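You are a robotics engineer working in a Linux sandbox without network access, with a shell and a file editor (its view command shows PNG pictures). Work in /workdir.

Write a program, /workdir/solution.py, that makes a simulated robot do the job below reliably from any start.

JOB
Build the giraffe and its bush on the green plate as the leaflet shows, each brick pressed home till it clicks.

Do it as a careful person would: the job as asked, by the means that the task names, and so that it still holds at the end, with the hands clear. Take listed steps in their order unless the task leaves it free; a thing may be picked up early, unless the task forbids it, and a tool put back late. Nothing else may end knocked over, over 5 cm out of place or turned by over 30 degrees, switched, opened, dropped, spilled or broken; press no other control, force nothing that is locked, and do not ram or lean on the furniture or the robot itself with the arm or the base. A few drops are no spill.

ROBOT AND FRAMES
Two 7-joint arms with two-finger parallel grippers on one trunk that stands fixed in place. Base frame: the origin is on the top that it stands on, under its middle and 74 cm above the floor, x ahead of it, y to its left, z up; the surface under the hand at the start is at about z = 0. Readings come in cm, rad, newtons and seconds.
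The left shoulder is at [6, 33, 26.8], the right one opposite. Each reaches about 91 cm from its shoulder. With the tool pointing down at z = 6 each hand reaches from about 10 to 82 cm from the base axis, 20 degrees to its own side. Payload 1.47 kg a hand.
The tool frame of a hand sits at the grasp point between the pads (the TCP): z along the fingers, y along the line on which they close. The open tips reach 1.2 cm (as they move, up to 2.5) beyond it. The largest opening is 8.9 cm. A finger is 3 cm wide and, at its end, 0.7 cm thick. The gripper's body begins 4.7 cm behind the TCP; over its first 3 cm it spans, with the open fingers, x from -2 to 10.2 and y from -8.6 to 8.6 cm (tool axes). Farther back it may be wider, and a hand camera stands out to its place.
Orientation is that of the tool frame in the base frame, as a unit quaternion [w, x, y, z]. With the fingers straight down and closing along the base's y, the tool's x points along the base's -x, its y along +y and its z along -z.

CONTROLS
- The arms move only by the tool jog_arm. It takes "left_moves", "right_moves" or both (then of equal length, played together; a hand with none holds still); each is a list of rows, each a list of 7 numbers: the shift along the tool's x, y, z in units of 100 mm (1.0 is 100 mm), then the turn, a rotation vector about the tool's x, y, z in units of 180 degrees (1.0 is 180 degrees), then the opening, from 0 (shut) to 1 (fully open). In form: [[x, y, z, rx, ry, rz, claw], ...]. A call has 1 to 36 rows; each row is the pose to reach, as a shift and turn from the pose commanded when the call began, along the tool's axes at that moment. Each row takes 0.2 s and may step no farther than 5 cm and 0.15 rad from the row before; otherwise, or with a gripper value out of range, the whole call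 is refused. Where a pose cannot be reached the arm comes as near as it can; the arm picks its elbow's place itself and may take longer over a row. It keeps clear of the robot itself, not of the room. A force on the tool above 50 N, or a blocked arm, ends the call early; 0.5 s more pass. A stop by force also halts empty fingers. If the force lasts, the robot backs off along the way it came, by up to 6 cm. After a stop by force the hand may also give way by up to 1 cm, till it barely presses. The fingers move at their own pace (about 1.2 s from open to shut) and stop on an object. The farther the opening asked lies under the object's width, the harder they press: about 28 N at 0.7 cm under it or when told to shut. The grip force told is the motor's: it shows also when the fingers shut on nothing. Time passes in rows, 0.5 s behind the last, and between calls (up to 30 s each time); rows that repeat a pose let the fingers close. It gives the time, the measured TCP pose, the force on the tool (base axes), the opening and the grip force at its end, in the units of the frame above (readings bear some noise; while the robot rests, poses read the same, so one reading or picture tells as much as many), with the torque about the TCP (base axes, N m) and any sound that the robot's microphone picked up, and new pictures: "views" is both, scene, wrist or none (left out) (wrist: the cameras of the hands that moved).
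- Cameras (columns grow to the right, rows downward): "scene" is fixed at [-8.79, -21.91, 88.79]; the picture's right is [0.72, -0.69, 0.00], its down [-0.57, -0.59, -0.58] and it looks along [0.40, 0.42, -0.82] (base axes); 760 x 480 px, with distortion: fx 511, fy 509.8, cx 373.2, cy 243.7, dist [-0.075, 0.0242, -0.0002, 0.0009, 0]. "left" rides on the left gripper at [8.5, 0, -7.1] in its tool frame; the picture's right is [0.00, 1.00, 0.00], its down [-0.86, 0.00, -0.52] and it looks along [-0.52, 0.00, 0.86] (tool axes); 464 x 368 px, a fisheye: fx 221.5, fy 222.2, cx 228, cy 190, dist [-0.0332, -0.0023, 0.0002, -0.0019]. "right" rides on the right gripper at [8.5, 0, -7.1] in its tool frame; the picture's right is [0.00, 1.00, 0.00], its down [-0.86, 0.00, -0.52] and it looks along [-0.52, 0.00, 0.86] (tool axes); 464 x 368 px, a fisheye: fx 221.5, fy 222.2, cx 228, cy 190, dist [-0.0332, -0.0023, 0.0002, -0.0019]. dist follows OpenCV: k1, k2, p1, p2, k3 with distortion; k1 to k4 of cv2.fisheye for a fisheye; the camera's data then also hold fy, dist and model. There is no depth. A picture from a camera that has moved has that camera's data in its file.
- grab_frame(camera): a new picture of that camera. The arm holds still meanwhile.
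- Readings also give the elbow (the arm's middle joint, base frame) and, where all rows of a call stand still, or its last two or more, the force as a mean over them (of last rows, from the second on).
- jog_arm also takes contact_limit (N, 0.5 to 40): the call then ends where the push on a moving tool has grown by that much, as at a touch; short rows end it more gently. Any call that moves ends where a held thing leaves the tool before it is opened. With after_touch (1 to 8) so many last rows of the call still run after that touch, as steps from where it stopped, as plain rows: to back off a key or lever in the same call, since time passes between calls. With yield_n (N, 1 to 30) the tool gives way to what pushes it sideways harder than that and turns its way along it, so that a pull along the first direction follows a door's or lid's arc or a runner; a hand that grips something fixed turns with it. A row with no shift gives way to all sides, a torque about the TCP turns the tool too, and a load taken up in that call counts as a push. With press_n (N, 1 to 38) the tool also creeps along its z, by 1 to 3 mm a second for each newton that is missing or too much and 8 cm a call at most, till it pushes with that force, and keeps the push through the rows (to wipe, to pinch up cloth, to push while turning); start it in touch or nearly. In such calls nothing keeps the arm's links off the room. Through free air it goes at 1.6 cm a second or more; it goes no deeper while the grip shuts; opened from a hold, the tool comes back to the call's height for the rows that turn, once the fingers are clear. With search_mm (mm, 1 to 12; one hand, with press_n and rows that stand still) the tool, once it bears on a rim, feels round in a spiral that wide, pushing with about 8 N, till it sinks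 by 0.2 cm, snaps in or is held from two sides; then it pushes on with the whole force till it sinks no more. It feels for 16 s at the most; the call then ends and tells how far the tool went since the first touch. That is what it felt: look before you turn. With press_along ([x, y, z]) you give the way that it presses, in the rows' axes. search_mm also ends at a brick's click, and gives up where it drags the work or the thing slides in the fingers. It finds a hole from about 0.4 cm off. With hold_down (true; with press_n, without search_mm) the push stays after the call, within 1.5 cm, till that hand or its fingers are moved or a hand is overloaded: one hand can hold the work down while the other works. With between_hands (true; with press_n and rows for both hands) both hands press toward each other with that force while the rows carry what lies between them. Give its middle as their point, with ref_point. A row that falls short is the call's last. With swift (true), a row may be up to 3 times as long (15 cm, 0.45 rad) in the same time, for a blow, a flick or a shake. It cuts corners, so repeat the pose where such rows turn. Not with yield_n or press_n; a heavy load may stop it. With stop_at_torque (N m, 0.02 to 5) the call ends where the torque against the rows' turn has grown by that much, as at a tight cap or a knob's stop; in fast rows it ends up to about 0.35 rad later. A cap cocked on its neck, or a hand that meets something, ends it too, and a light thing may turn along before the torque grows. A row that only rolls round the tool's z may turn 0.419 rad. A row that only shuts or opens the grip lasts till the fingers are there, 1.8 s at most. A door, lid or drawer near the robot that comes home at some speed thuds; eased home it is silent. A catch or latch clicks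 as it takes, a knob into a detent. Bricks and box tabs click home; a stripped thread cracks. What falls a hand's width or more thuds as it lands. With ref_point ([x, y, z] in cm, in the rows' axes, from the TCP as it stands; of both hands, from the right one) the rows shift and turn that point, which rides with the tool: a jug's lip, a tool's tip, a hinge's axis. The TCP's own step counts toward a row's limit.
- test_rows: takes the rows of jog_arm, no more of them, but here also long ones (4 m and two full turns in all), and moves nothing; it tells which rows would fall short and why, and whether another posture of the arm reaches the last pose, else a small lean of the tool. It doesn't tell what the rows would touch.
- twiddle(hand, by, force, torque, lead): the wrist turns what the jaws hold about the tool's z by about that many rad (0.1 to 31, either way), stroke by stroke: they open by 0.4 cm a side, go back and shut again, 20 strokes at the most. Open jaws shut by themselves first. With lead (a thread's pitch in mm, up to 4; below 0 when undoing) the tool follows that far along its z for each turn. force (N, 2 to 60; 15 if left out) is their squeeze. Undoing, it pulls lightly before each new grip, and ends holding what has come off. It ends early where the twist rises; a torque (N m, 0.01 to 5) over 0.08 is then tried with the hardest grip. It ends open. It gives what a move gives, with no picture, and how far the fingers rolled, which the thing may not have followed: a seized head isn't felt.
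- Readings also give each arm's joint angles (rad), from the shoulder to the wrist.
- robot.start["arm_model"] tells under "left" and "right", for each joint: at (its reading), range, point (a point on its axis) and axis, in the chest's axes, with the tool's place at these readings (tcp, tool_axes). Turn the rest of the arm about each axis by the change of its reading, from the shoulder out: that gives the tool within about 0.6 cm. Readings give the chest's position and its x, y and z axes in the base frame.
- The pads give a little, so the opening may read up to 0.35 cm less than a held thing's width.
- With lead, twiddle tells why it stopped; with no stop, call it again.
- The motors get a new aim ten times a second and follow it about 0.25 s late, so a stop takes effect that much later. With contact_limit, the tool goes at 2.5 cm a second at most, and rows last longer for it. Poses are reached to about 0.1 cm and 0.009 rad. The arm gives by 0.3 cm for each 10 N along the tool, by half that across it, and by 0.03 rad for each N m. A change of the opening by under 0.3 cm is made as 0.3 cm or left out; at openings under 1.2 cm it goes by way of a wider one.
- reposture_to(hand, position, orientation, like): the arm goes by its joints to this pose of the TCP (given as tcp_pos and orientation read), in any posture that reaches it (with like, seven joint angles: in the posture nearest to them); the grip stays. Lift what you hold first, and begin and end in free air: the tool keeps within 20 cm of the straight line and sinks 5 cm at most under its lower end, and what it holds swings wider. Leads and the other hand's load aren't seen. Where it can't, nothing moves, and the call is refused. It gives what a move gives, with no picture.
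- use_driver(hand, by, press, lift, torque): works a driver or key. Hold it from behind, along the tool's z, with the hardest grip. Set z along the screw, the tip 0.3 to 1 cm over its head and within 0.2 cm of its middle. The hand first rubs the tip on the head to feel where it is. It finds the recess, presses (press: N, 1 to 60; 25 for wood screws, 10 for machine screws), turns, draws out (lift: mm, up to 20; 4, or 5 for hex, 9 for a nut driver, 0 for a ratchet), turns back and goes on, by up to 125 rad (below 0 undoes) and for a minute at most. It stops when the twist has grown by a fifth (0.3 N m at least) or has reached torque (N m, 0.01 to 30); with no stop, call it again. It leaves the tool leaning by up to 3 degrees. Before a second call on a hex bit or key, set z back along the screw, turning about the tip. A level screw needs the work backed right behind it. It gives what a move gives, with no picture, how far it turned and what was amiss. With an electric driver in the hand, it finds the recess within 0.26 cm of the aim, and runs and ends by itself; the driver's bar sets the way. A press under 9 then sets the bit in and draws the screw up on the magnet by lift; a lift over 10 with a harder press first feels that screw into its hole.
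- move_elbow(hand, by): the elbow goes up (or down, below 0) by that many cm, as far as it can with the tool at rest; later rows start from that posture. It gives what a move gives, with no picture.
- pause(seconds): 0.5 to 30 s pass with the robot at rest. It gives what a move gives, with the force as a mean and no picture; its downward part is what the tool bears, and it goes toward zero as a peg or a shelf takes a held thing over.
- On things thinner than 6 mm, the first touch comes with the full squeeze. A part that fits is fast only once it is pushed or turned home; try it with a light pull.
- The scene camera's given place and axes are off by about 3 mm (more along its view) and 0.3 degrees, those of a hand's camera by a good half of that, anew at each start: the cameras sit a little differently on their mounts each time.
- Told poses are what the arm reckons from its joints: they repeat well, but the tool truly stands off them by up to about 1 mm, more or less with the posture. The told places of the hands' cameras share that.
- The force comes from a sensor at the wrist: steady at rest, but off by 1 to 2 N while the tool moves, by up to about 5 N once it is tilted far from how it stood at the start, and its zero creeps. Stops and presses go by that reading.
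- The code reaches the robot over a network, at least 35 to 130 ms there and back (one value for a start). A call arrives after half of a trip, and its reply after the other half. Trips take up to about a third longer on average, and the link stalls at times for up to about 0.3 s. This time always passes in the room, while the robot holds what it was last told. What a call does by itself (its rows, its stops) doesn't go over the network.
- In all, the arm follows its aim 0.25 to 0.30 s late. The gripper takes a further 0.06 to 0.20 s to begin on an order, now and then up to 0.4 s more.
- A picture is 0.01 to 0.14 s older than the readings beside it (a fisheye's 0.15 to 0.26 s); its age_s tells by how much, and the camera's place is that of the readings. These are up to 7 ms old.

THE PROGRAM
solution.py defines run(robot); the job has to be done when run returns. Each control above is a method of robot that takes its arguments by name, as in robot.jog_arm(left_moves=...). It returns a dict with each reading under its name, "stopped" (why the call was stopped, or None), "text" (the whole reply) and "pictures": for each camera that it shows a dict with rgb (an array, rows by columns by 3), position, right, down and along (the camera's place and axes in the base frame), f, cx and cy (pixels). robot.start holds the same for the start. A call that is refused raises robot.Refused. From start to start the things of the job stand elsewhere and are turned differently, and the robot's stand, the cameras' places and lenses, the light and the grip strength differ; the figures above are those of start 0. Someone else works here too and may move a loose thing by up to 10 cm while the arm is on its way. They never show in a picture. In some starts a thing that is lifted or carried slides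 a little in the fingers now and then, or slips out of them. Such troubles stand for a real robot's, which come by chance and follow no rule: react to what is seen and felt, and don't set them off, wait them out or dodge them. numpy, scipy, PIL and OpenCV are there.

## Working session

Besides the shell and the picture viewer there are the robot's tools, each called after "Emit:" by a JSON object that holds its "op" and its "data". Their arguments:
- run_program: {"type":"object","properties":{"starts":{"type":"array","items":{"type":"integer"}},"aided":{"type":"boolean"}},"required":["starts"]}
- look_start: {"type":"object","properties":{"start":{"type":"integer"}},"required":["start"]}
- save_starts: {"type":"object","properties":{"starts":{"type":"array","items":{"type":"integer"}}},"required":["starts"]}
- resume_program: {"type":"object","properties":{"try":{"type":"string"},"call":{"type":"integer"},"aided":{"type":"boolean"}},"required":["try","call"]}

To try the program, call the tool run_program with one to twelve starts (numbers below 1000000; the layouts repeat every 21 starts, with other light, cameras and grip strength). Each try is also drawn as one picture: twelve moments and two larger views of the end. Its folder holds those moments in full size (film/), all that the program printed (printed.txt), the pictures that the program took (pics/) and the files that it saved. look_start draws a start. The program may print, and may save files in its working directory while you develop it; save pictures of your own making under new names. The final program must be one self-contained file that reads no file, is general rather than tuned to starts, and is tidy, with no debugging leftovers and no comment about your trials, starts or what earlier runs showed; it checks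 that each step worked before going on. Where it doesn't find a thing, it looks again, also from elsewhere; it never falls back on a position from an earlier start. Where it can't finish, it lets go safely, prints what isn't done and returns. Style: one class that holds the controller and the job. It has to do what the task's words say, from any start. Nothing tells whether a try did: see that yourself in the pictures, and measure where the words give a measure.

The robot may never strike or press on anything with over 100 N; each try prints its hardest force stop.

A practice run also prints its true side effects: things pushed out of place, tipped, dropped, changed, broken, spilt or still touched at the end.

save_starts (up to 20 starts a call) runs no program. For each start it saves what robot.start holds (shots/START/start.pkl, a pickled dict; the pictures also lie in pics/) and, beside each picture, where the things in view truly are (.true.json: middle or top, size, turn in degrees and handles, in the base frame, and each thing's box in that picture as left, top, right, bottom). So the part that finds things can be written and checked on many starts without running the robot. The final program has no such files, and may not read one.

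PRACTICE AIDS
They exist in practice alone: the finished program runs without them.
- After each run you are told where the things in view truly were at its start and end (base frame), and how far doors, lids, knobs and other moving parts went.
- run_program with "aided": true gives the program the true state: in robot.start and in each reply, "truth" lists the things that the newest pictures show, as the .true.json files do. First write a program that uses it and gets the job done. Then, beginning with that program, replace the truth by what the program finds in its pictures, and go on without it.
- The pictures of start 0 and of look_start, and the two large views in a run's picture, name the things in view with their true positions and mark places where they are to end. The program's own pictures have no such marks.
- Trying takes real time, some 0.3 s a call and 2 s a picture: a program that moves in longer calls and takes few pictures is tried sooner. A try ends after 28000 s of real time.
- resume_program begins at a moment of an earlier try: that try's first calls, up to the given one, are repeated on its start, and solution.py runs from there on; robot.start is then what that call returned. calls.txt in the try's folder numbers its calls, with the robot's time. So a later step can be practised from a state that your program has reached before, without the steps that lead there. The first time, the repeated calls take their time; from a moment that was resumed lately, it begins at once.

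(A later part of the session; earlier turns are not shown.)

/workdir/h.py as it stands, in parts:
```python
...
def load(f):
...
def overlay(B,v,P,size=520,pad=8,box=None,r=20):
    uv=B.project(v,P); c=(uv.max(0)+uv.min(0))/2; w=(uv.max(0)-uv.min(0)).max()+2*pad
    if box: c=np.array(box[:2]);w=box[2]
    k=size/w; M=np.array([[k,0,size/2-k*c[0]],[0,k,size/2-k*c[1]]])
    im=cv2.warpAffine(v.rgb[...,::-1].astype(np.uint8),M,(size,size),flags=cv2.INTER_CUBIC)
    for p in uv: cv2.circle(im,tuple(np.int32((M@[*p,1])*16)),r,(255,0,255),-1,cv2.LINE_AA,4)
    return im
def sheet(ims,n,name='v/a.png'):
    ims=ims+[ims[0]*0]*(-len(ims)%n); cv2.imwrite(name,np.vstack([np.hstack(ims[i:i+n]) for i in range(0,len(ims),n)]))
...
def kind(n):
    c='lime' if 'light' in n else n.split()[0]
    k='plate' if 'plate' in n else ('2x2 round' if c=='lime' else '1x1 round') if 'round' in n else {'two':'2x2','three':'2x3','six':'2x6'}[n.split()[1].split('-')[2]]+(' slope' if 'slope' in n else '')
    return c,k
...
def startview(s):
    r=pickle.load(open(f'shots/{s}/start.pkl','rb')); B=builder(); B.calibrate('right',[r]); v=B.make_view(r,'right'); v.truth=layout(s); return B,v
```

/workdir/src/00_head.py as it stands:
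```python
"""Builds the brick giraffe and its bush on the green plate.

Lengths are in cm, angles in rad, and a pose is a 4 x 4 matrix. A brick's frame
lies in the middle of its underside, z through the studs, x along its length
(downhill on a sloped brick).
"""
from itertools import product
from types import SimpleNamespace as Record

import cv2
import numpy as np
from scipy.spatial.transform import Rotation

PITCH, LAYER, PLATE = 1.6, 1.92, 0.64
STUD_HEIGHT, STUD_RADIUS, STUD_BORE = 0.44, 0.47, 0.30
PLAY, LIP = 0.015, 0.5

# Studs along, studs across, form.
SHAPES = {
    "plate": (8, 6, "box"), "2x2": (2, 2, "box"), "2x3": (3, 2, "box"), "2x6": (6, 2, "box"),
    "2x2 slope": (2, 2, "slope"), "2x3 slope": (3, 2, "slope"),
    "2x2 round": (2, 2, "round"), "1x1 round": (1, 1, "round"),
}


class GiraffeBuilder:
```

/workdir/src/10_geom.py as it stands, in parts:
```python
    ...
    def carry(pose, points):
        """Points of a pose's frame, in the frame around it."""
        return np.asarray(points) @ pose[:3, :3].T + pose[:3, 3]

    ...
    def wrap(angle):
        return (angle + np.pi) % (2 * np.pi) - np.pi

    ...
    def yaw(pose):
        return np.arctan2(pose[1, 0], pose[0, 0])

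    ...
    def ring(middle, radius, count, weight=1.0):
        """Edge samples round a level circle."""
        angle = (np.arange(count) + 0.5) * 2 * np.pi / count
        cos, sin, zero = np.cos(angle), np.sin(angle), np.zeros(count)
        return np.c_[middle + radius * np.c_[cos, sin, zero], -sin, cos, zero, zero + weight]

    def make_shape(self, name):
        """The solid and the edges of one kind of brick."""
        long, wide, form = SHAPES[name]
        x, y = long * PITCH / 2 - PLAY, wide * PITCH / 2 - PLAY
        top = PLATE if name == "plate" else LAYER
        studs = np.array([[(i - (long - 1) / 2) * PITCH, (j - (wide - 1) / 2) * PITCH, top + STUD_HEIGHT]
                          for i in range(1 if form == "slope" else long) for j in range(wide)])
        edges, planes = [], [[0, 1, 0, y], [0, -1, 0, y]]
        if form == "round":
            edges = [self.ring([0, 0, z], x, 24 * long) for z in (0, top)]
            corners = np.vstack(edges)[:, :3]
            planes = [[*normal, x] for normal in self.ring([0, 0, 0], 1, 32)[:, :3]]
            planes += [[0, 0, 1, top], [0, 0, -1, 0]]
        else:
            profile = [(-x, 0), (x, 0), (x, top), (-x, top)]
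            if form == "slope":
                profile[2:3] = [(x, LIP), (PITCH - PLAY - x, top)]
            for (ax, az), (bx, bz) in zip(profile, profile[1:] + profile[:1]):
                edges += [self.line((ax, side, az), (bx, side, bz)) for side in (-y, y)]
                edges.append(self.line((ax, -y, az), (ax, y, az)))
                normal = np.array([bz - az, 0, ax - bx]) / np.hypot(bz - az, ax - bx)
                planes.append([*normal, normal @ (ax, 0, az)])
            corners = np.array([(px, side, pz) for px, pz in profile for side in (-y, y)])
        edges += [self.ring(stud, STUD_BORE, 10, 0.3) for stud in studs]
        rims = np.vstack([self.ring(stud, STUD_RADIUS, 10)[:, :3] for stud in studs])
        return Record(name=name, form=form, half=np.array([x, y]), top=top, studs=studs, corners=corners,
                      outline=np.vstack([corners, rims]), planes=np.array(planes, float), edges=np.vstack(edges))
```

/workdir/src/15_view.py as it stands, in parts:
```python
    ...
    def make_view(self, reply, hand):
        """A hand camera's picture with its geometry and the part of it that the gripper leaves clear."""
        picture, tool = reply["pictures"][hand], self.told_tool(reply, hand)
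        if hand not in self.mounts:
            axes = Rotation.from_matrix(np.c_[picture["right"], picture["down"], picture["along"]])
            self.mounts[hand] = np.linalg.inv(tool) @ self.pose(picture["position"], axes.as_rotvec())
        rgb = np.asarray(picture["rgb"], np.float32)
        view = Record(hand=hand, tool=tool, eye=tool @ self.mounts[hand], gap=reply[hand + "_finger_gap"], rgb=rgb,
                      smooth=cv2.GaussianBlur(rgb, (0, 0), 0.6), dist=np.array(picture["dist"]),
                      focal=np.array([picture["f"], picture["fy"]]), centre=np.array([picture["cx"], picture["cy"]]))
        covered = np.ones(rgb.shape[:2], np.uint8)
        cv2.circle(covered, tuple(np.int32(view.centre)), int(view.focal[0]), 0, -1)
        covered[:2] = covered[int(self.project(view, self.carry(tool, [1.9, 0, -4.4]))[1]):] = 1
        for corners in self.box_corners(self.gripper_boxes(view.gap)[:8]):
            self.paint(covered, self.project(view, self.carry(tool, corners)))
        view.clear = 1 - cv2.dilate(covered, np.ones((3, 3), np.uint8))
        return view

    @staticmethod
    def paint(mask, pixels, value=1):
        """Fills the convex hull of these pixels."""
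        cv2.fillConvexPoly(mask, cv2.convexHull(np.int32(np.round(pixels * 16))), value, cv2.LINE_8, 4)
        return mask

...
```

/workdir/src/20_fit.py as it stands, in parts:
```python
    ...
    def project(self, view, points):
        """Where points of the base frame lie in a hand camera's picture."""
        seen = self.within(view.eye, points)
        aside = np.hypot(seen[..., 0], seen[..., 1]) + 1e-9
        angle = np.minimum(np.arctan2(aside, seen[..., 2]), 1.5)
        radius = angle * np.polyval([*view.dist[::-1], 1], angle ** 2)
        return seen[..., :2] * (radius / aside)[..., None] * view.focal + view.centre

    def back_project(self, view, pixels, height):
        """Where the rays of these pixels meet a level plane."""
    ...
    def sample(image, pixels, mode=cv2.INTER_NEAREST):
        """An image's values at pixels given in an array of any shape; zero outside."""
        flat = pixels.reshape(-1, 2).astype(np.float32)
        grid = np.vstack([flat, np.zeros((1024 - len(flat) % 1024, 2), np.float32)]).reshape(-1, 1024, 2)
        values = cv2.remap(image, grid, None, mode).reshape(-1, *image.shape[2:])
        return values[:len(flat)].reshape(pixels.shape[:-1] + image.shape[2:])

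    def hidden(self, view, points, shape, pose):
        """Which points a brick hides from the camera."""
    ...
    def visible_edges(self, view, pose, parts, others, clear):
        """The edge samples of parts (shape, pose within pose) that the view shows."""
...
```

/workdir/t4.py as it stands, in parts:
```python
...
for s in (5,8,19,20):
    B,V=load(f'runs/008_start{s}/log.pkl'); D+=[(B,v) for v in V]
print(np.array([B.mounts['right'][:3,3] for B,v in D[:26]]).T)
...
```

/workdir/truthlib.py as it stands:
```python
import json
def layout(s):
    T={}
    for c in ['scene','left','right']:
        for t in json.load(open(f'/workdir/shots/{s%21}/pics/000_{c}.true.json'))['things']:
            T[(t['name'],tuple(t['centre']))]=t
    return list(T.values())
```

View /workdir/v/a.png

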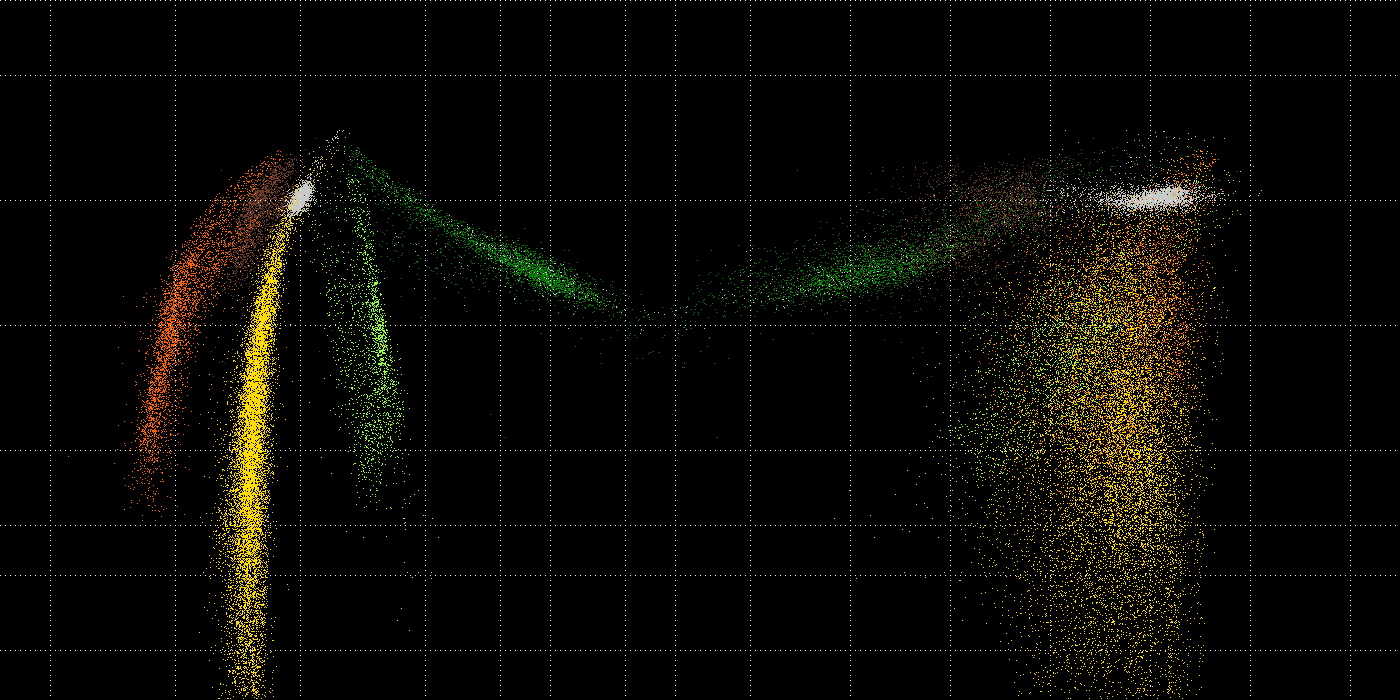

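```bash
cd /workdir && python - <<'E'
s=open('src/00_head.py').read()
s=s.replace('''

class GiraffeBuilder:''','''KINDS = {
    "green": ["plate"], "lime": ["2x2 round"], "orange": ["2x2"], "brown": ["2x2", "1x1 round"],
    "yellow": ["2x2", "2x2 slope", "2x3", "2x3 slope", "2x6"],
}


class GiraffeBuilder:''')
open('src/00_head.py','w').write(s)
s=open('src/10_geom.py').read()
s=s.replace('''        return Record(name=name, form=form, half=np.array([x, y]), top=top, studs=studs, corners=corners,
                      outline''','''        twins = 1 if form == "slope" else 4 if long == wide else 2
        return Record(name=name, form=form, half=np.array([x, y]), top=top, studs=studs, corners=corners, twins=twins,
                      outline''')
open('src/10_geom.py','w').write(s)
s=open('src/15_view.py').read()
s=s.replace('''np.ones((3, 3), np.uint8))
        return view''','''np.ones((3, 3), np.uint8))
        view.colours = self.sort_colours(view)
        return view''')
open('src/15_view.py','w').write(s)
E
cat > src/30_find.py <<'E'

    # ---------------------------------------------------------- finding things

    def sort_colours(self, view):
        """A mask for each colour, judged against the table's own colour in this picture."""
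        red, green, blue = np.moveaxis(np.log(view.smooth + 6), 2, 0)
        tint = np.dstack([green - red, blue - green, red])
        pixels = np.argwhere(view.clear[::4, ::4] > 0)[:, ::-1] * 4
        ground = self.back_project(view, pixels, 0)
        near = (np.linalg.norm(ground - view.eye[:3, 3], axis=1) < 1.4 * view.eye[2, 3] + 5) & (ground[:, 0] > 0)
        samples, table = self.sample(tint, pixels[near]), np.array([-0.19, -0.31, 5.2])
        for width in (0.17, 0.1, 0.1):
            alike = (np.abs(samples - table) < [width, 1.3 * width, 0.8]).all(1)
            table = np.median(samples[alike], axis=0) if alike.any() else table
        greener, bluer, lighter = np.moveaxis(tint - table, 2, 0)
        reddish = greener < np.maximum(0.32 * bluer - 0.14, -0.4)
        masks = {"green": greener > np.maximum(0.28 - 0.4 * bluer, 0.27),
                 "brown": (lighter < -0.42) & (greener < -0.07) & (greener > -0.45) & (bluer > -0.3 + 0.3 * lighter),
                 "pale": (bluer > 0.14) & (greener > 0.06) & (lighter > -0.7),
                 "table": (np.abs(greener) < 0.08) & (np.abs(bluer) < 0.17) & (lighter > -0.9)}
        masks["brown"] &= reddish | (bluer > -0.25)
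        masks["lime"] = (greener > 0.11) & (bluer < -0.03) & ~masks["green"]
        masks["orange"] = reddish & ~masks["brown"] & (lighter > -0.9)
        masks["yellow"] = (bluer < -0.27) & (greener < 0.04) & ~reddish
        return {name: mask.astype(np.uint8) & view.clear for name, mask in masks.items()}

    def silhouette(self, view, shape, pose):
        return self.paint(np.zeros_like(view.clear), self.project(view, self.carry(pose, shape.outline)))

    @staticmethod
    def hull(pixels):
        """The convex hull of pixels, its area and its middle."""
        hull = cv2.convexHull(np.float32(pixels))
        moments = cv2.moments(hull)
        area = moments["m00"] + 1e-6
        return hull, area, np.array([moments["m10"], moments["m01"]]) / area

    def patches(self, view, colour):
        """The hulls of the patches of one colour that lie whole on the table."""
        mask = cv2.morphologyEx(view.colours[colour], cv2.MORPH_CLOSE, np.ones((3, 3), np.uint8))
        mask = cv2.morphologyEx(mask, cv2.MORPH_OPEN, np.ones((3, 3), np.uint8))
        for contour in cv2.findContours(mask, cv2.RETR_EXTERNAL, cv2.CHAIN_APPROX_SIMPLE)[0]:
            hull, area, middle = self.hull(contour)
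            if area < 16:
                continue
            inside = self.paint(np.zeros_like(mask), hull)
            around = cv2.dilate(inside, np.ones((11, 11), np.uint8)) > cv2.dilate(inside, np.ones((5, 5), np.uint8))
            whole = view.clear[cv2.dilate(inside, np.ones((3, 3), np.uint8)) > 0].all()
            if (whole or colour == "green") and view.colours["table"][around].mean() > 0.4:
                yield hull, area, middle

    def guesses(self, view, patch, shape):
        """Poses of a shape on the table whose silhouette is most like the patch, with the likeness."""
        hull, area, middle = patch
        height, found = shape.top / 2, []
        place = self.back_project(view, middle, height)
        turns = [0] if shape.form == "round" else np.arange(0, 2 * np.pi / shape.twins - 0.01, np.pi / 18)
        for turn in turns:
            pose = self.pose([*place[:2], 0], [0, 0, turn])
            outline, size, centre = self.hull(self.project(view, self.carry(pose, shape.outline)))
            pose[:3, 3] += place - self.back_project(view, centre, height)
            shared = cv2.intersectConvexConvex(hull, np.float32(outline + (middle - centre)))[0]
            found.append((shared / (area + size - shared), pose))
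        return [guess for i, guess in enumerate(found)
                if guess[0] >= max(found[i - 1][0], found[(i + 1) % len(found)][0], 0.45)]

    def fit_on_table(self, view, guess, parts):
        """Fits parts that stand together on the table."""
        slack = 0.004 * view.eye[2, 3]
        spin = 1e-4 if parts[0][0].form == "round" else 0.15
        return self.fit(view, guess, lambda pose: self.visible_edges(view, pose, parts, [], view.clear),
                        [0.7, 0.7, slack, 1e-3, 1e-3, spin], (4, 2.5, 1.5, 1.5))

    def likeness(self, view, shape, pose, patch):
        """How well a brick's silhouette and studs agree with a patch."""
        hull, area, _ = patch
        outline, size, _ = self.hull(self.project(view, self.carry(pose, shape.outline)))
        shared = cv2.intersectConvexConvex(hull, outline)[0]
        return shared / (area + size - shared)

    def identify(self, view, patch, colour):
        """The brick that explains a patch best, or None."""
        guesses = [(like, self.shapes[name], pose) for name in KINDS[colour]
                   for like, pose in self.guesses(view, patch, self.shapes[name])]
        guesses.sort(key=lambda guess: -guess[0])
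        found = []
        for like, shape, pose in guesses[:7]:
            if like > guesses[0][0] - 0.17:
                fit = self.fit_on_table(view, pose, [(shape, np.eye(4))])
                found.append(Record(shape=shape, colour=colour, pose=fit.pose, edge=fit.score,
                                    like=self.likeness(view, shape, fit.pose, patch)))
        return found
E
cat > t5.py <<'E'
from h import *
import os
D=[]
for s in sorted(map(int,os.listdir('shots')))[:12]: D.append(startview(s))
for s in (5,8,19,20):
    B,V=load(f'runs/008_start{s}/log.pkl')
    for v in V:
        if s!=8: v.truth=v.truth+layout(s)
    D+=[(B,v) for v in V]
R=[];t0=time.time()
for n,(B,v) in enumerate(D):
    for c in KINDS:
        for p in B.patches(v,c):
            F=B.identify(v,p,c)
            if not F: continue
            T=[t for t in v.truth if 'leaf' not in t['name'] and kind(t['name'])[0]==c and np.hypot(*(F[0].pose[:2,3]-t['centre'][:2]))<2.5]
            for f in F:
                f.ok=None
                if T:
                    t=T[0]; f.true=kind(t['name'])[1]; f.dy=np.degrees(B.wrap((B.yaw(f.pose)-np.radians(t['yaw']))*f.shape.twins))/f.shape.twins
                    f.dp=np.hypot(*(f.pose[:2,3]-t['centre'][:2])); f.ok=f.true==f.shape.name
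            R.append((n,c,p,F,np.linalg.norm(F[0].pose[:3,3]-v.eye[:3,3])))
print(time.time()-t0,len(D),len(R))
pickle.dump((D,R),open('t5.pkl','wb'))
from collections import Counter
print(Counter((f.shape.name,int(np.round(f.dy/90))) for n,c,p,F,d in R for f in [max(F,key=lambda f:f.edge+f.like)] if f.ok and f.shape.form=='slope'))
for lo,hi in ((0,22),(22,32),(32,42),(42,55),(55,200)):
    S=[(c,max(F,key=lambda f:f.edge+f.like)) for n,c,p,F,d in R if lo<d<=hi]
    print(lo,hi,Counter((f.ok,) if f.ok else (f.ok,c,getattr(f,'true',''),f.shape.name) for c,f in S))
    G=[f for c,f in S if f.ok]
    if G: print('   edge',np.percentile([f.edge for f in G],[2,10,50]),'like',np.percentile([f.like for f in G],[2,10,50]),'dp',np.percentile([f.dp for f in G],[50,90,99]))
E
python t5.py
```

```text
24.223764181137085 84 615
Counter({('2x2 slope', 0): 55, ('2x3 slope', 0): 41, ('2x2 slope', -2): 1})
0 22 Counter({(True,): 48, (None, 'brown', '', '1x1 round'): 7, (False, 'yellow', '2x3 slope', '2x2 slope'): 2, (None, 'green', '', 'plate'): 1})
   edge [0.212 0.268 0.744] like [0.854 0.928 0.955] dp [0.065 0.234 0.336]
22 32 Counter({(True,): 61, (None, 'brown', '', '1x1 round'): 18, (None, 'brown', '', '2x2'): 4, (False, 'yellow', '2x3 slope', '2x2 slope'): 2})
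   edge [0.312 0.593 0.695] like [0.654 0.868 0.932] dp [0.149 0.279 0.657]
32 42 Counter({(True,): 109, (None, 'brown', '', '1x1 round'): 20, (False, 'yellow', '2x2', '2x2 slope'): 4, (False, 'yellow', '2x3', '2x2 slope'): 2, (False, 'yellow', '2x6', '2x3 slope'): 1, (None, 'orange', '', '2x2'): 1, (None, 'brown', '', '2x2'): 1, (False, 'yellow', '2x2 slope', '2x6'): 1})
   edge [0.206 0.523 0.653] like [0.584 0.779 0.905] dp [0.167 0.4   2.194]
42 55 Counter({(True,): 175, (None, 'brown', '', '1x1 round'): 29, (False, 'yellow', '2x2', '2x2 slope'): 6, (None, 'brown', '', '2x2'): 4, (False, 'yellow', '2x2', '2x3 slope'): 2, (False, 'yellow', '2x3', '2x3 slope'): 1, (None, 'yellow', '', '2x6'): 1, (False, 'yellow', '2x2 slope', '2x2'): 1})
   edge [0.456 0.541 0.661] like [0.659 0.776 0.874] dp [0.185 0.325 0.465]
55 200 Counter({(True,): 63, (None, 'brown', '', '1x1 round'): 11, (None, 'brown', '', '2x2'): 7, (False, 'yellow', '2x2', '2x3 slope'): 7, (False, 'yellow', '2x2', '2x2 slope'): 6, (None, 'yellow', '', '2x2 slope'): 5, (False, 'yellow', '2x2', '2x6'): 4, (False, 'yellow', '2x2 slope', '2x6'): 2, (None, 'yellow', '', '2x6'): 2, (False, 'yellow', '2x3', '2x2 slope'): 2, (None, 'orange', '', '2x2'): 1, (False, 'yellow', '2x2', '2x3'): 1, (False, 'yellow', '2x3 slope', '2x2 slope'): 1, (False, 'yellow', '2x3', '2x3 slope'): 1, (None, 'yellow', '', '2x3 slope'): 1})
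   edge [0.417 0.508 0.638] like [0.51  0.6   0.786] dp [0.424 1.057 1.428]
```

```bash
cd /workdir && cat > t6.py <<'E'
from h import *
D,R=pickle.load(open('t5.pkl','rb'))
ims=[]
for n,c,p,F,d in R:
    B,v=D[n]; f=max(F,key=lambda f:f.edge+f.like)
    if d<45 and (f.ok is False or (f.ok and (f.edge<.42 or f.like<.7 or (f.shape.form=='slope' and abs(f.dy)>30))) or (f.ok is None and (f.shape.name!='1x1 round' or f.edge<.45))):
        im=overlay(B,v,B.carry(f.pose,B.visible_edges(v,f.pose,[(f.shape,np.eye(4))],[],np.ones_like(v.clear))[:,:3]),size=200,r=12,pad=10)
        cv2.putText(im,f'{n} {f.shape.name} {f.ok}',(2,12),0,.4,(255,255,255)); cv2.putText(im,f'{f.edge:.2f} {f.like:.2f} d{d:.0f}',(2,195),0,.45,(255,255,255)); ims.append(im)
print(len(ims)); sheet(ims[:40],8)
E
python t6.py
```

```text
54
```

View /workdir/v/a.png

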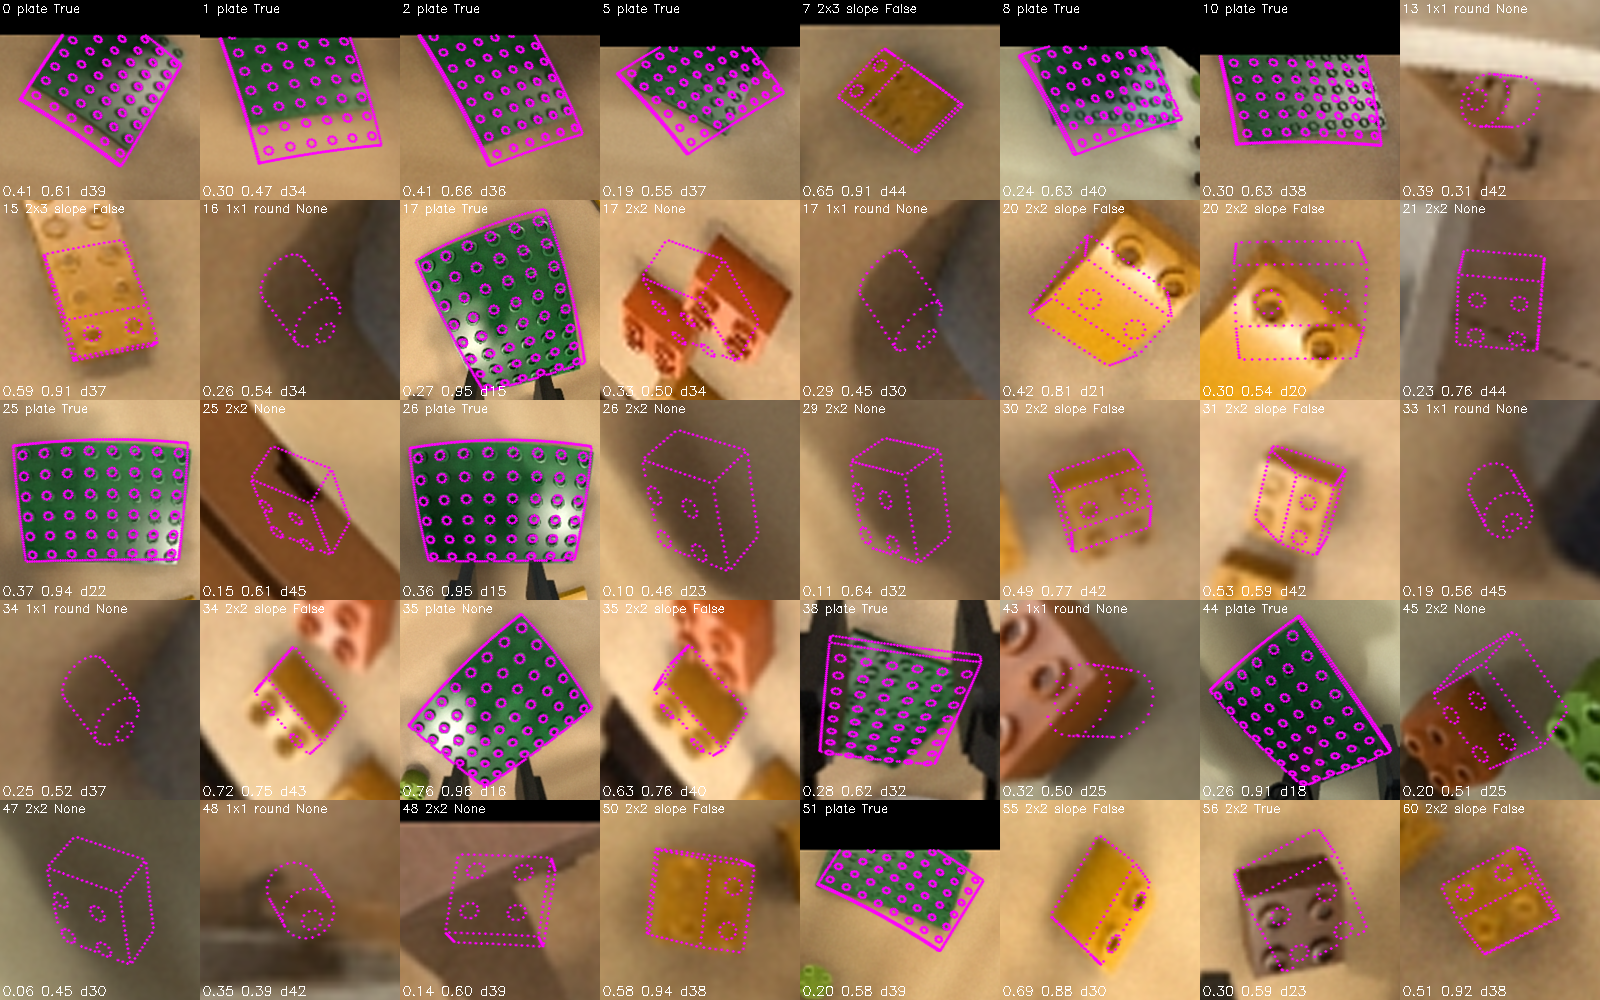

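```bash
cd /workdir && python - <<'E'
s=open('src/30_find.py').read()
a=s.index('    def patches'); 
s=s[:a]+'''    @staticmethod
    def disc(radius):
        return cv2.getStructuringElement(cv2.MORPH_ELLIPSE, (2 * radius + 1,) * 2)

    def patches(self, view, colour):
        """The hulls of the patches of one colour on the table, with what glare has bleached of them."""
        own = cv2.morphologyEx(view.colours[colour], cv2.MORPH_OPEN, self.disc(1))
        others = sum(cv2.morphologyEx(view.colours[name], cv2.MORPH_OPEN, self.disc(2))
                     for name in KINDS if name != colour)
        grown = own | (view.busy & (cv2.dilate(others | 1 - view.clear, self.disc(2)) == 0))
        grown = cv2.morphologyEx(grown, cv2.MORPH_CLOSE, self.disc(1))
        cv2.drawContours(grown, cv2.findContours(grown, cv2.RETR_EXTERNAL, cv2.CHAIN_APPROX_SIMPLE)[0], -1, 1, -1)
        grown = cv2.morphologyEx(cv2.erode(grown, self.disc(1)), cv2.MORPH_OPEN, self.disc(2)) | own
        for contour in cv2.findContours(grown, cv2.RETR_EXTERNAL, cv2.CHAIN_APPROX_SIMPLE)[0]:
            hull, area, middle = self.hull(contour)
            if area < 16:
                continue
            inside = self.paint(np.zeros_like(own), hull)
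            around = cv2.dilate(inside, self.disc(5)) > cv2.dilate(inside, self.disc(2))
            whole = view.clear[cv2.dilate(inside, self.disc(2)) > 0].all()
            if ((whole or colour == "green") and own[inside > 0].mean() > 0.15
                    and view.colours["table"][around].mean() > 0.4):
                yield hull, area, middle

    def guesses(self, view, patch, shape):
        """Poses of a shape on the table whose silhouette is most like the patch, with the likeness."""
        hull, area, middle = patch
        height, found = shape.top / 2, []
        place = self.back_project(view, middle, height)
        step = np.radians(3 if shape.half[0] > 4 else 7.5)
        for turn in [0] if shape.form == "round" else np.arange(0, 2 * np.pi / shape.twins - 0.01, step):
            pose = self.pose([*place[:2], 0], [0, 0, turn])
            outline, size, centre = self.hull(self.project(view, self.carry(pose, shape.outline)))
            pose[:3, 3] += place - self.back_project(view, centre, height)
            shared = cv2.intersectConvexConvex(hull, np.float32(outline + (middle - centre)))[0]
            found.append((shared / (area + size - shared), pose))
        return [guess for i, guess in enumerate(found)
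                if guess[0] >= max(found[i - 1][0], found[(i + 1) % len(found)][0], 0.5)]

    def fit_on_table(self, view, guess, parts, reaches=(4, 2.5, 1.5, 1.5)):
        """Fits parts that stand together on the table."""
        slack = 0.004 * view.eye[2, 3]
        spin = 1e-4 if parts[0][0].form == "round" else 0.15
        return self.fit(view, guess, lambda pose: self.visible_edges(view, pose, parts, [], view.clear),
                        [0.7, 0.7, slack, 1e-3, 1e-3, spin], reaches)

    def stud_score(self, view, shape, pose):
        """From 0 to 1: whether studs show where this brick has them and a slope looks plain."""
        if shape.form == "round":
            return 1.0
        spots = shape.studs[:, None] + np.vstack([self.ring([0, 0, 0], r, 8)[:, :3] for r in (0.15, 0.35)])
        studs = np.sort(self.sample(view.relief, self.project(view, self.carry(pose, spots))).mean(1))
        if shape.form == "box":
            return min(1.0, studs[:len(studs) // 2].mean() / studs[len(studs) // 2:].mean() / 0.65)
        x, y = shape.half
        face = np.linspace([PITCH - x, 0, LAYER], [x, 0, LIP], 9)[2:-2, None] + np.linspace(
            [0, 0.5 - y, 0], [0, y - 0.5, 0], 9)
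        face = face.reshape(-1, 3)[~self.hidden(view, self.carry(pose, face.reshape(-1, 3)), shape, pose)]
        if len(face) < 10:
            return 0.8
        plain = self.sample(view.relief, self.project(view, self.carry(pose, face))).mean()
        return np.clip((1 - plain / studs.mean()) / 0.55, 0, 1)

    def identify(self, view, patch, colour):
        """The brick that explains a patch best, or None."""
        guesses = [(like, self.shapes[name], pose) for name in KINDS[colour]
                   for like, pose in self.guesses(view, patch, self.shapes[name])]
        guesses.sort(key=lambda guess: -guess[0])
        found = []
        for like, shape, pose in guesses[:7]:
            if like > guesses[0][0] - 0.17:
                fit = self.fit_on_table(view, pose, [(shape, np.eye(4))], (8, 6, 4, 2.5, 1.5, 1.5) if colour=='green' else (4,2.5,1.5,1.5))
                outline, size, _ = self.hull(self.project(view, self.carry(fit.pose, shape.outline)))
                shared = cv2.intersectConvexConvex(patch[0], outline)[0]
                found.append(Record(shape=shape, colour=colour, pose=fit.pose, edge=fit.score,
                                    like=shared / (patch[1] + size - shared), studs=self.stud_score(view, shape, fit.pose)))
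        return found
'''
open('src/30_find.py','w').write(s)
s=open('src/15_view.py').read()
s=s.replace('''        view.colours = self.sort_colours(view)
''','''        view.colours = self.sort_colours(view)
        soft = cv2.GaussianBlur(np.log(rgb + 25), (0, 0), 0.9)
        view.relief = np.sqrt(sum((cv2.Sobel(soft, -1, *way) ** 2).sum(2) for way in ((0, 1), (1, 0)))) / 8 + 1e-4
        grain = np.median(view.relief[view.colours["table"] > 0]) if view.colours["table"].any() else 0
        view.busy = np.uint8(view.relief > max(0.045, 3 * grain))
''')
open('src/15_view.py','w').write(s)
E
sed -i 's/f.edge+f.like/f.edge+f.like+.35*f.studs/g' t5.py t6.py; sed -i "s/    if d<45 and (/    if d<47 and c!='green' and (f.ok or f.edge>.42) and (/; s/{f.like:.2f} d/{f.like:.2f} {f.studs:.2f} d/" t6.py; python t5.py; python t6.py
```

```text
32.95252060890198 84 498
Counter({('2x3 slope', 0): 26, ('2x2 slope', 0): 10, ('2x3 slope', -2): 2, ('2x2 slope', 2): 1, ('2x2 slope', -2): 1})
0 22 Counter({(True,): 48, (None, 'brown', '', '1x1 round'): 6, (False, 'yellow', '2x3 slope', '2x6'): 1, (None, 'green', '', 'plate'): 1, (None, 'brown', '', '2x2'): 1, (False, 'yellow', '2x2 slope', '2x2'): 1, (False, 'yellow', '2x2', '2x3'): 1})
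   edge [0.254 0.325 0.756] like [0.598 0.695 0.862] dp [0.072 0.437 1.594]
22 32 Counter({(True,): 37, (None, 'brown', '', '1x1 round'): 15, (False, 'yellow', '2x2', '2x3'): 4, (None, 'brown', '', '2x2'): 3, (False, 'yellow', '2x2 slope', '2x2'): 3, (None, 'green', '', 'plate'): 2, (False, 'yellow', '2x3 slope', '2x2 slope'): 2, (False, 'yellow', '2x2', '2x6'): 1, (False, 'yellow', '2x2 slope', '2x6'): 1})
   edge [0.238 0.272 0.657] like [0.608 0.655 0.742] dp [0.187 0.772 1.339]
32 42 Counter({(True,): 74, (None, 'brown', '', '1x1 round'): 16, (False, 'yellow', '2x2', '2x3'): 10, (False, 'yellow', '2x3 slope', '2x3'): 5, (False, 'yellow', '2x2', '2x3 slope'): 3, (None, 'yellow', '', '2x6'): 3, (False, 'yellow', '2x2 slope', '2x6'): 3, (None, 'green', '', 'plate'): 2, (None, 'brown', '', '2x2'): 2, (False, 'yellow', '2x2', '2x6'): 2, (False, 'yellow', '2x3', '2x3 slope'): 2, (False, 'yellow', '2x2 slope', '2x2'): 1, (False, 'yellow', '2x3 slope', '2x2'): 1})
   edge [0.223 0.316 0.581] like [0.521 0.598 0.721] dp [0.175 0.756 2.027]
42 55 Counter({(True,): 106, (None, 'brown', '', '1x1 round'): 15, (False, 'yellow', '2x2', '2x3'): 12, (None, 'yellow', '', '2x6'): 9, (None, 'brown', '', '2x2'): 8, (False, 'yellow', '2x2 slope', '2x2'): 6, (False, 'yellow', '2x2', '2x3 slope'): 4, (False, 'yellow', '2x2', '2x6'): 4, (False, 'yellow', '2x2 slope', '2x3 slope'): 3, (False, 'yellow', '2x2 slope', '2x3'): 3, (False, 'yellow', '2x3', '2x3 slope'): 3, (False, 'yellow', '2x2 slope', '2x6'): 1, (None, 'green', '', 'plate'): 1, (False, 'yellow', '2x3 slope', '2x3'): 1, (False, 'yellow', '2x2', '2x2 slope'): 1})
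   edge [0.286 0.467 0.651] like [0.57  0.642 0.724] dp [0.218 0.368 0.467]
55 200 Counter({(True,): 33, (None, 'brown', '', '1x1 round'): 9, (None, 'brown', '', '2x2'): 5, (False, 'yellow', '2x3 slope', '2x2'): 3, (None, 'yellow', '', '2x2 slope'): 3, (False, 'yellow', '2x2', '2x3'): 2, (None, 'yellow', '', '2x6'): 2, (False, 'yellow', '2x2 slope', '2x2'): 2, (False, 'yellow', '2x2', '2x6'): 2, (None, 'yellow', '', '2x3'): 2, (False, 'yellow', '2x2 slope', '2x6'): 1, (None, 'yellow', '', '2x3 slope'): 1, (None, 'orange', '', '2x2'): 1, (False, 'yellow', '2x3 slope', '2x3'): 1, (None, 'yellow', '', '2x2'): 1, (None, 'green', '', 'plate'): 1, (False, 'brown', '2x2', '1x1 round'): 1})
   edge [0.297 0.345 0.519] like [0.525 0.617 0.74 ] dp [0.559 1.117 1.5  ]
90
```

View /workdir/v/a.png

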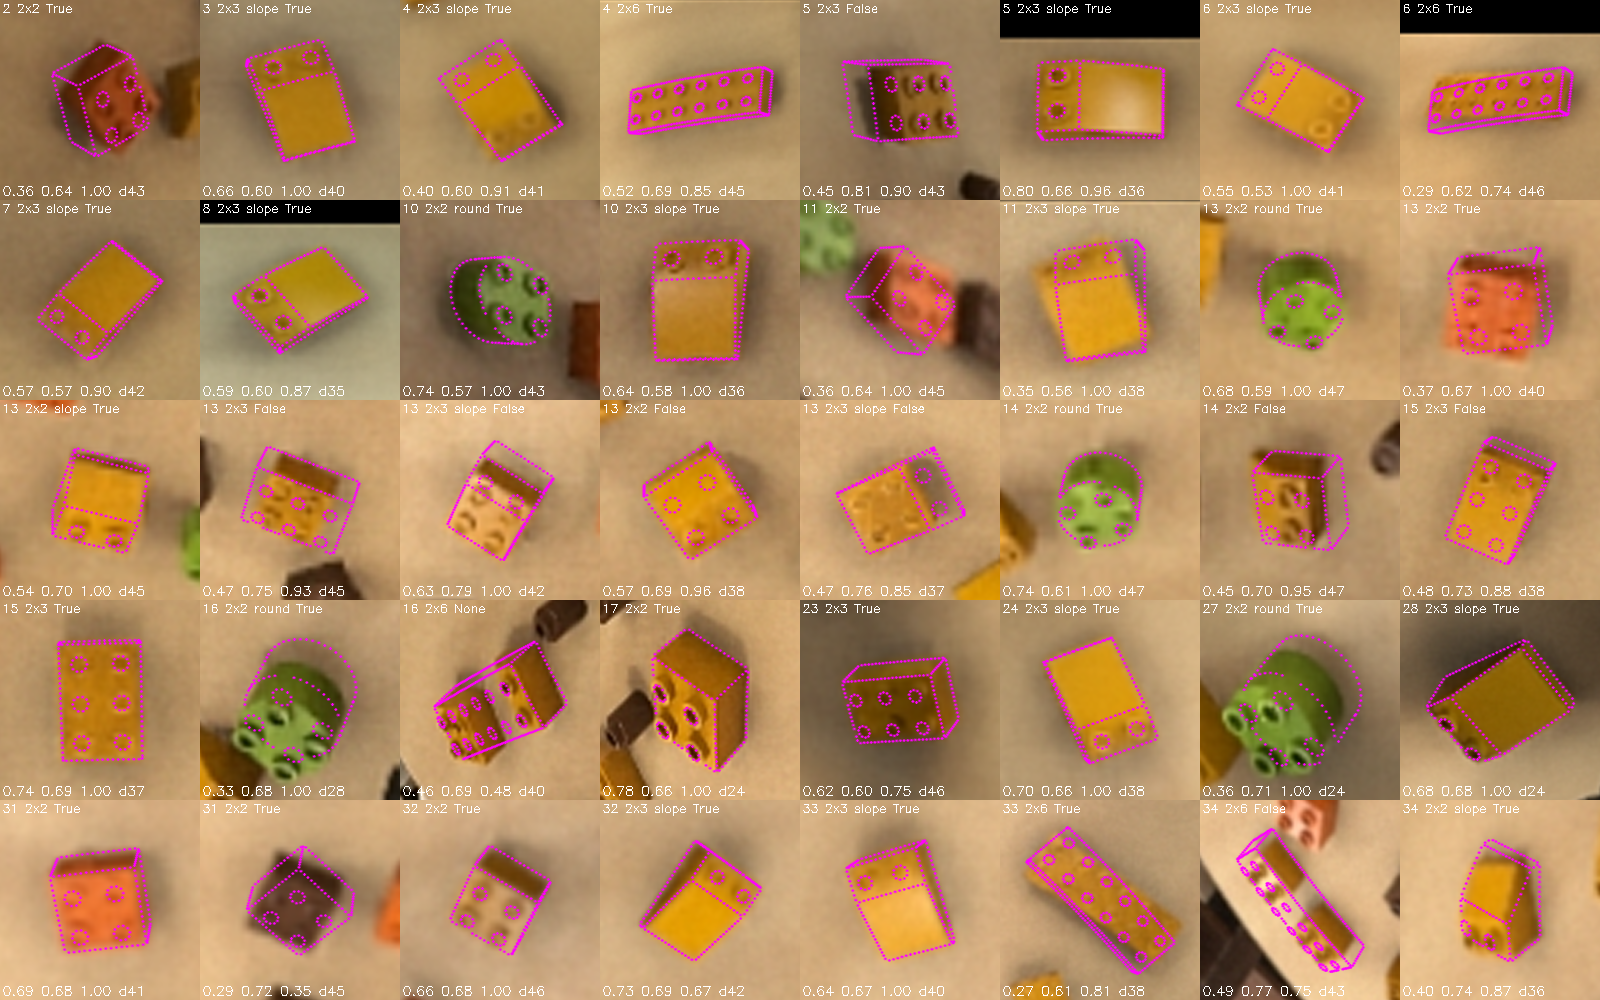

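```bash
cd /workdir && python - <<'E'
s=open('src/30_find.py').read()
a=s.index('        own = cv2.morph'); b=s.index('        for contour in cv2.findContours(grown')
s=s[:a]+'''        own = cv2.morphologyEx(view.colours[colour], cv2.MORPH_CLOSE, self.disc(1))
        own = cv2.morphologyEx(own, cv2.MORPH_OPEN, self.disc(1))
        grown = own | (view.colours["glare"] & (sum(view.colours[name] for name in KINDS) == 0))
        grown = cv2.morphologyEx(grown, cv2.MORPH_CLOSE, self.disc(1))
        grown = cv2.morphologyEx(grown, cv2.MORPH_OPEN, self.disc(2)) | own
'''+s[b:]
s=s.replace('''        return {name: mask.astype''','''        small = cv2.resize(np.uint8(np.clip(view.smooth, 0, 255)), None, None, 0.25, 0.25, cv2.INTER_AREA)
        window = 2 * int(np.clip(330 / view.eye[2, 3], 6, 24)) + 1
        around = np.log(cv2.resize(cv2.medianBlur(small, window), red.shape[::-1]) + 6.0)
        masks["glare"] = (green - around[..., 1] > 0.1) | (red - around[..., 0] > 0.1) & ~masks["table"]
        return {name: mask.astype''')
open('src/30_find.py','w').write(s)
s=open('src/15_view.py').read()
a=s.index('        soft = cv2'); b=s.index('        return view')
s=s[:a]+'''        soft = np.log(view.smooth + 25)
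        view.relief = np.linalg.norm(soft - cv2.medianBlur(soft, 5), axis=2) + 1e-4
'''+s[b:]
open('src/15_view.py','w').write(s)
E
python t5.py; python t6.py
```

```text
30.202924013137817 84 383
Counter({('2x2 slope', 0): 35, ('2x3 slope', 0): 35})
0 22 Counter({(True,): 17, (None, 'brown', '', '1x1 round'): 6, (None, 'green', '', 'plate'): 4})
   edge [0.212 0.245 0.617] like [0.528 0.575 0.944] dp [0.243 2.159 2.49 ]
22 32 Counter({(True,): 24, (None, 'brown', '', '1x1 round'): 11, (None, 'green', '', 'plate'): 3, (None, 'lime', '', '2x2 round'): 1, (None, 'brown', '', '2x2'): 1})
   edge [0.466 0.612 0.688] like [0.792 0.906 0.931] dp [0.132 0.249 1.115]
32 42 Counter({(True,): 83, (None, 'brown', '', '1x1 round'): 16, (None, 'green', '', 'plate'): 5, (None, 'yellow', '', '2x6'): 1, (False, 'yellow', '2x6', '2x3 slope'): 1, (False, 'yellow', '2x2 slope', '2x2'): 1, (False, 'yellow', '2x2', '2x2 slope'): 1, (False, 'yellow', '2x3', '2x2 slope'): 1})
   edge [0.19  0.463 0.643] like [0.655 0.727 0.911] dp [0.148 0.408 2.123]
42 55 Counter({(True,): 123, (None, 'brown', '', '1x1 round'): 18, (False, 'yellow', '2x2', '2x2 slope'): 6, (None, 'green', '', 'plate'): 6, (None, 'brown', '', '2x2'): 2, (False, 'yellow', '2x2', '2x3 slope'): 2, (None, 'yellow', '', '2x6'): 1, (False, 'yellow', '2x3', '2x2 slope'): 1})
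   edge [0.418 0.541 0.646] like [0.626 0.77  0.89 ] dp [0.181 0.324 1.502]
55 200 Counter({(True,): 24, (None, 'brown', '', '1x1 round'): 6, (None, 'brown', '', '2x2'): 3, (None, 'green', '', 'plate'): 3, (False, 'yellow', '2x3', '2x2 slope'): 3, (False, 'yellow', '2x2', '2x2 slope'): 2, (False, 'yellow', '2x2', '2x6'): 2, (False, 'yellow', '2x2', '2x3 slope'): 1, (None, 'yellow', '', '2x2 slope'): 1, (False, 'yellow', '2x2 slope', '2x6'): 1, (False, 'brown', '2x2', '1x1 round'): 1, (None, 'yellow', '', '2x2'): 1})
   edge [0.395 0.465 0.621] like [0.521 0.643 0.821] dp [0.379 0.852 2.144]
11
```

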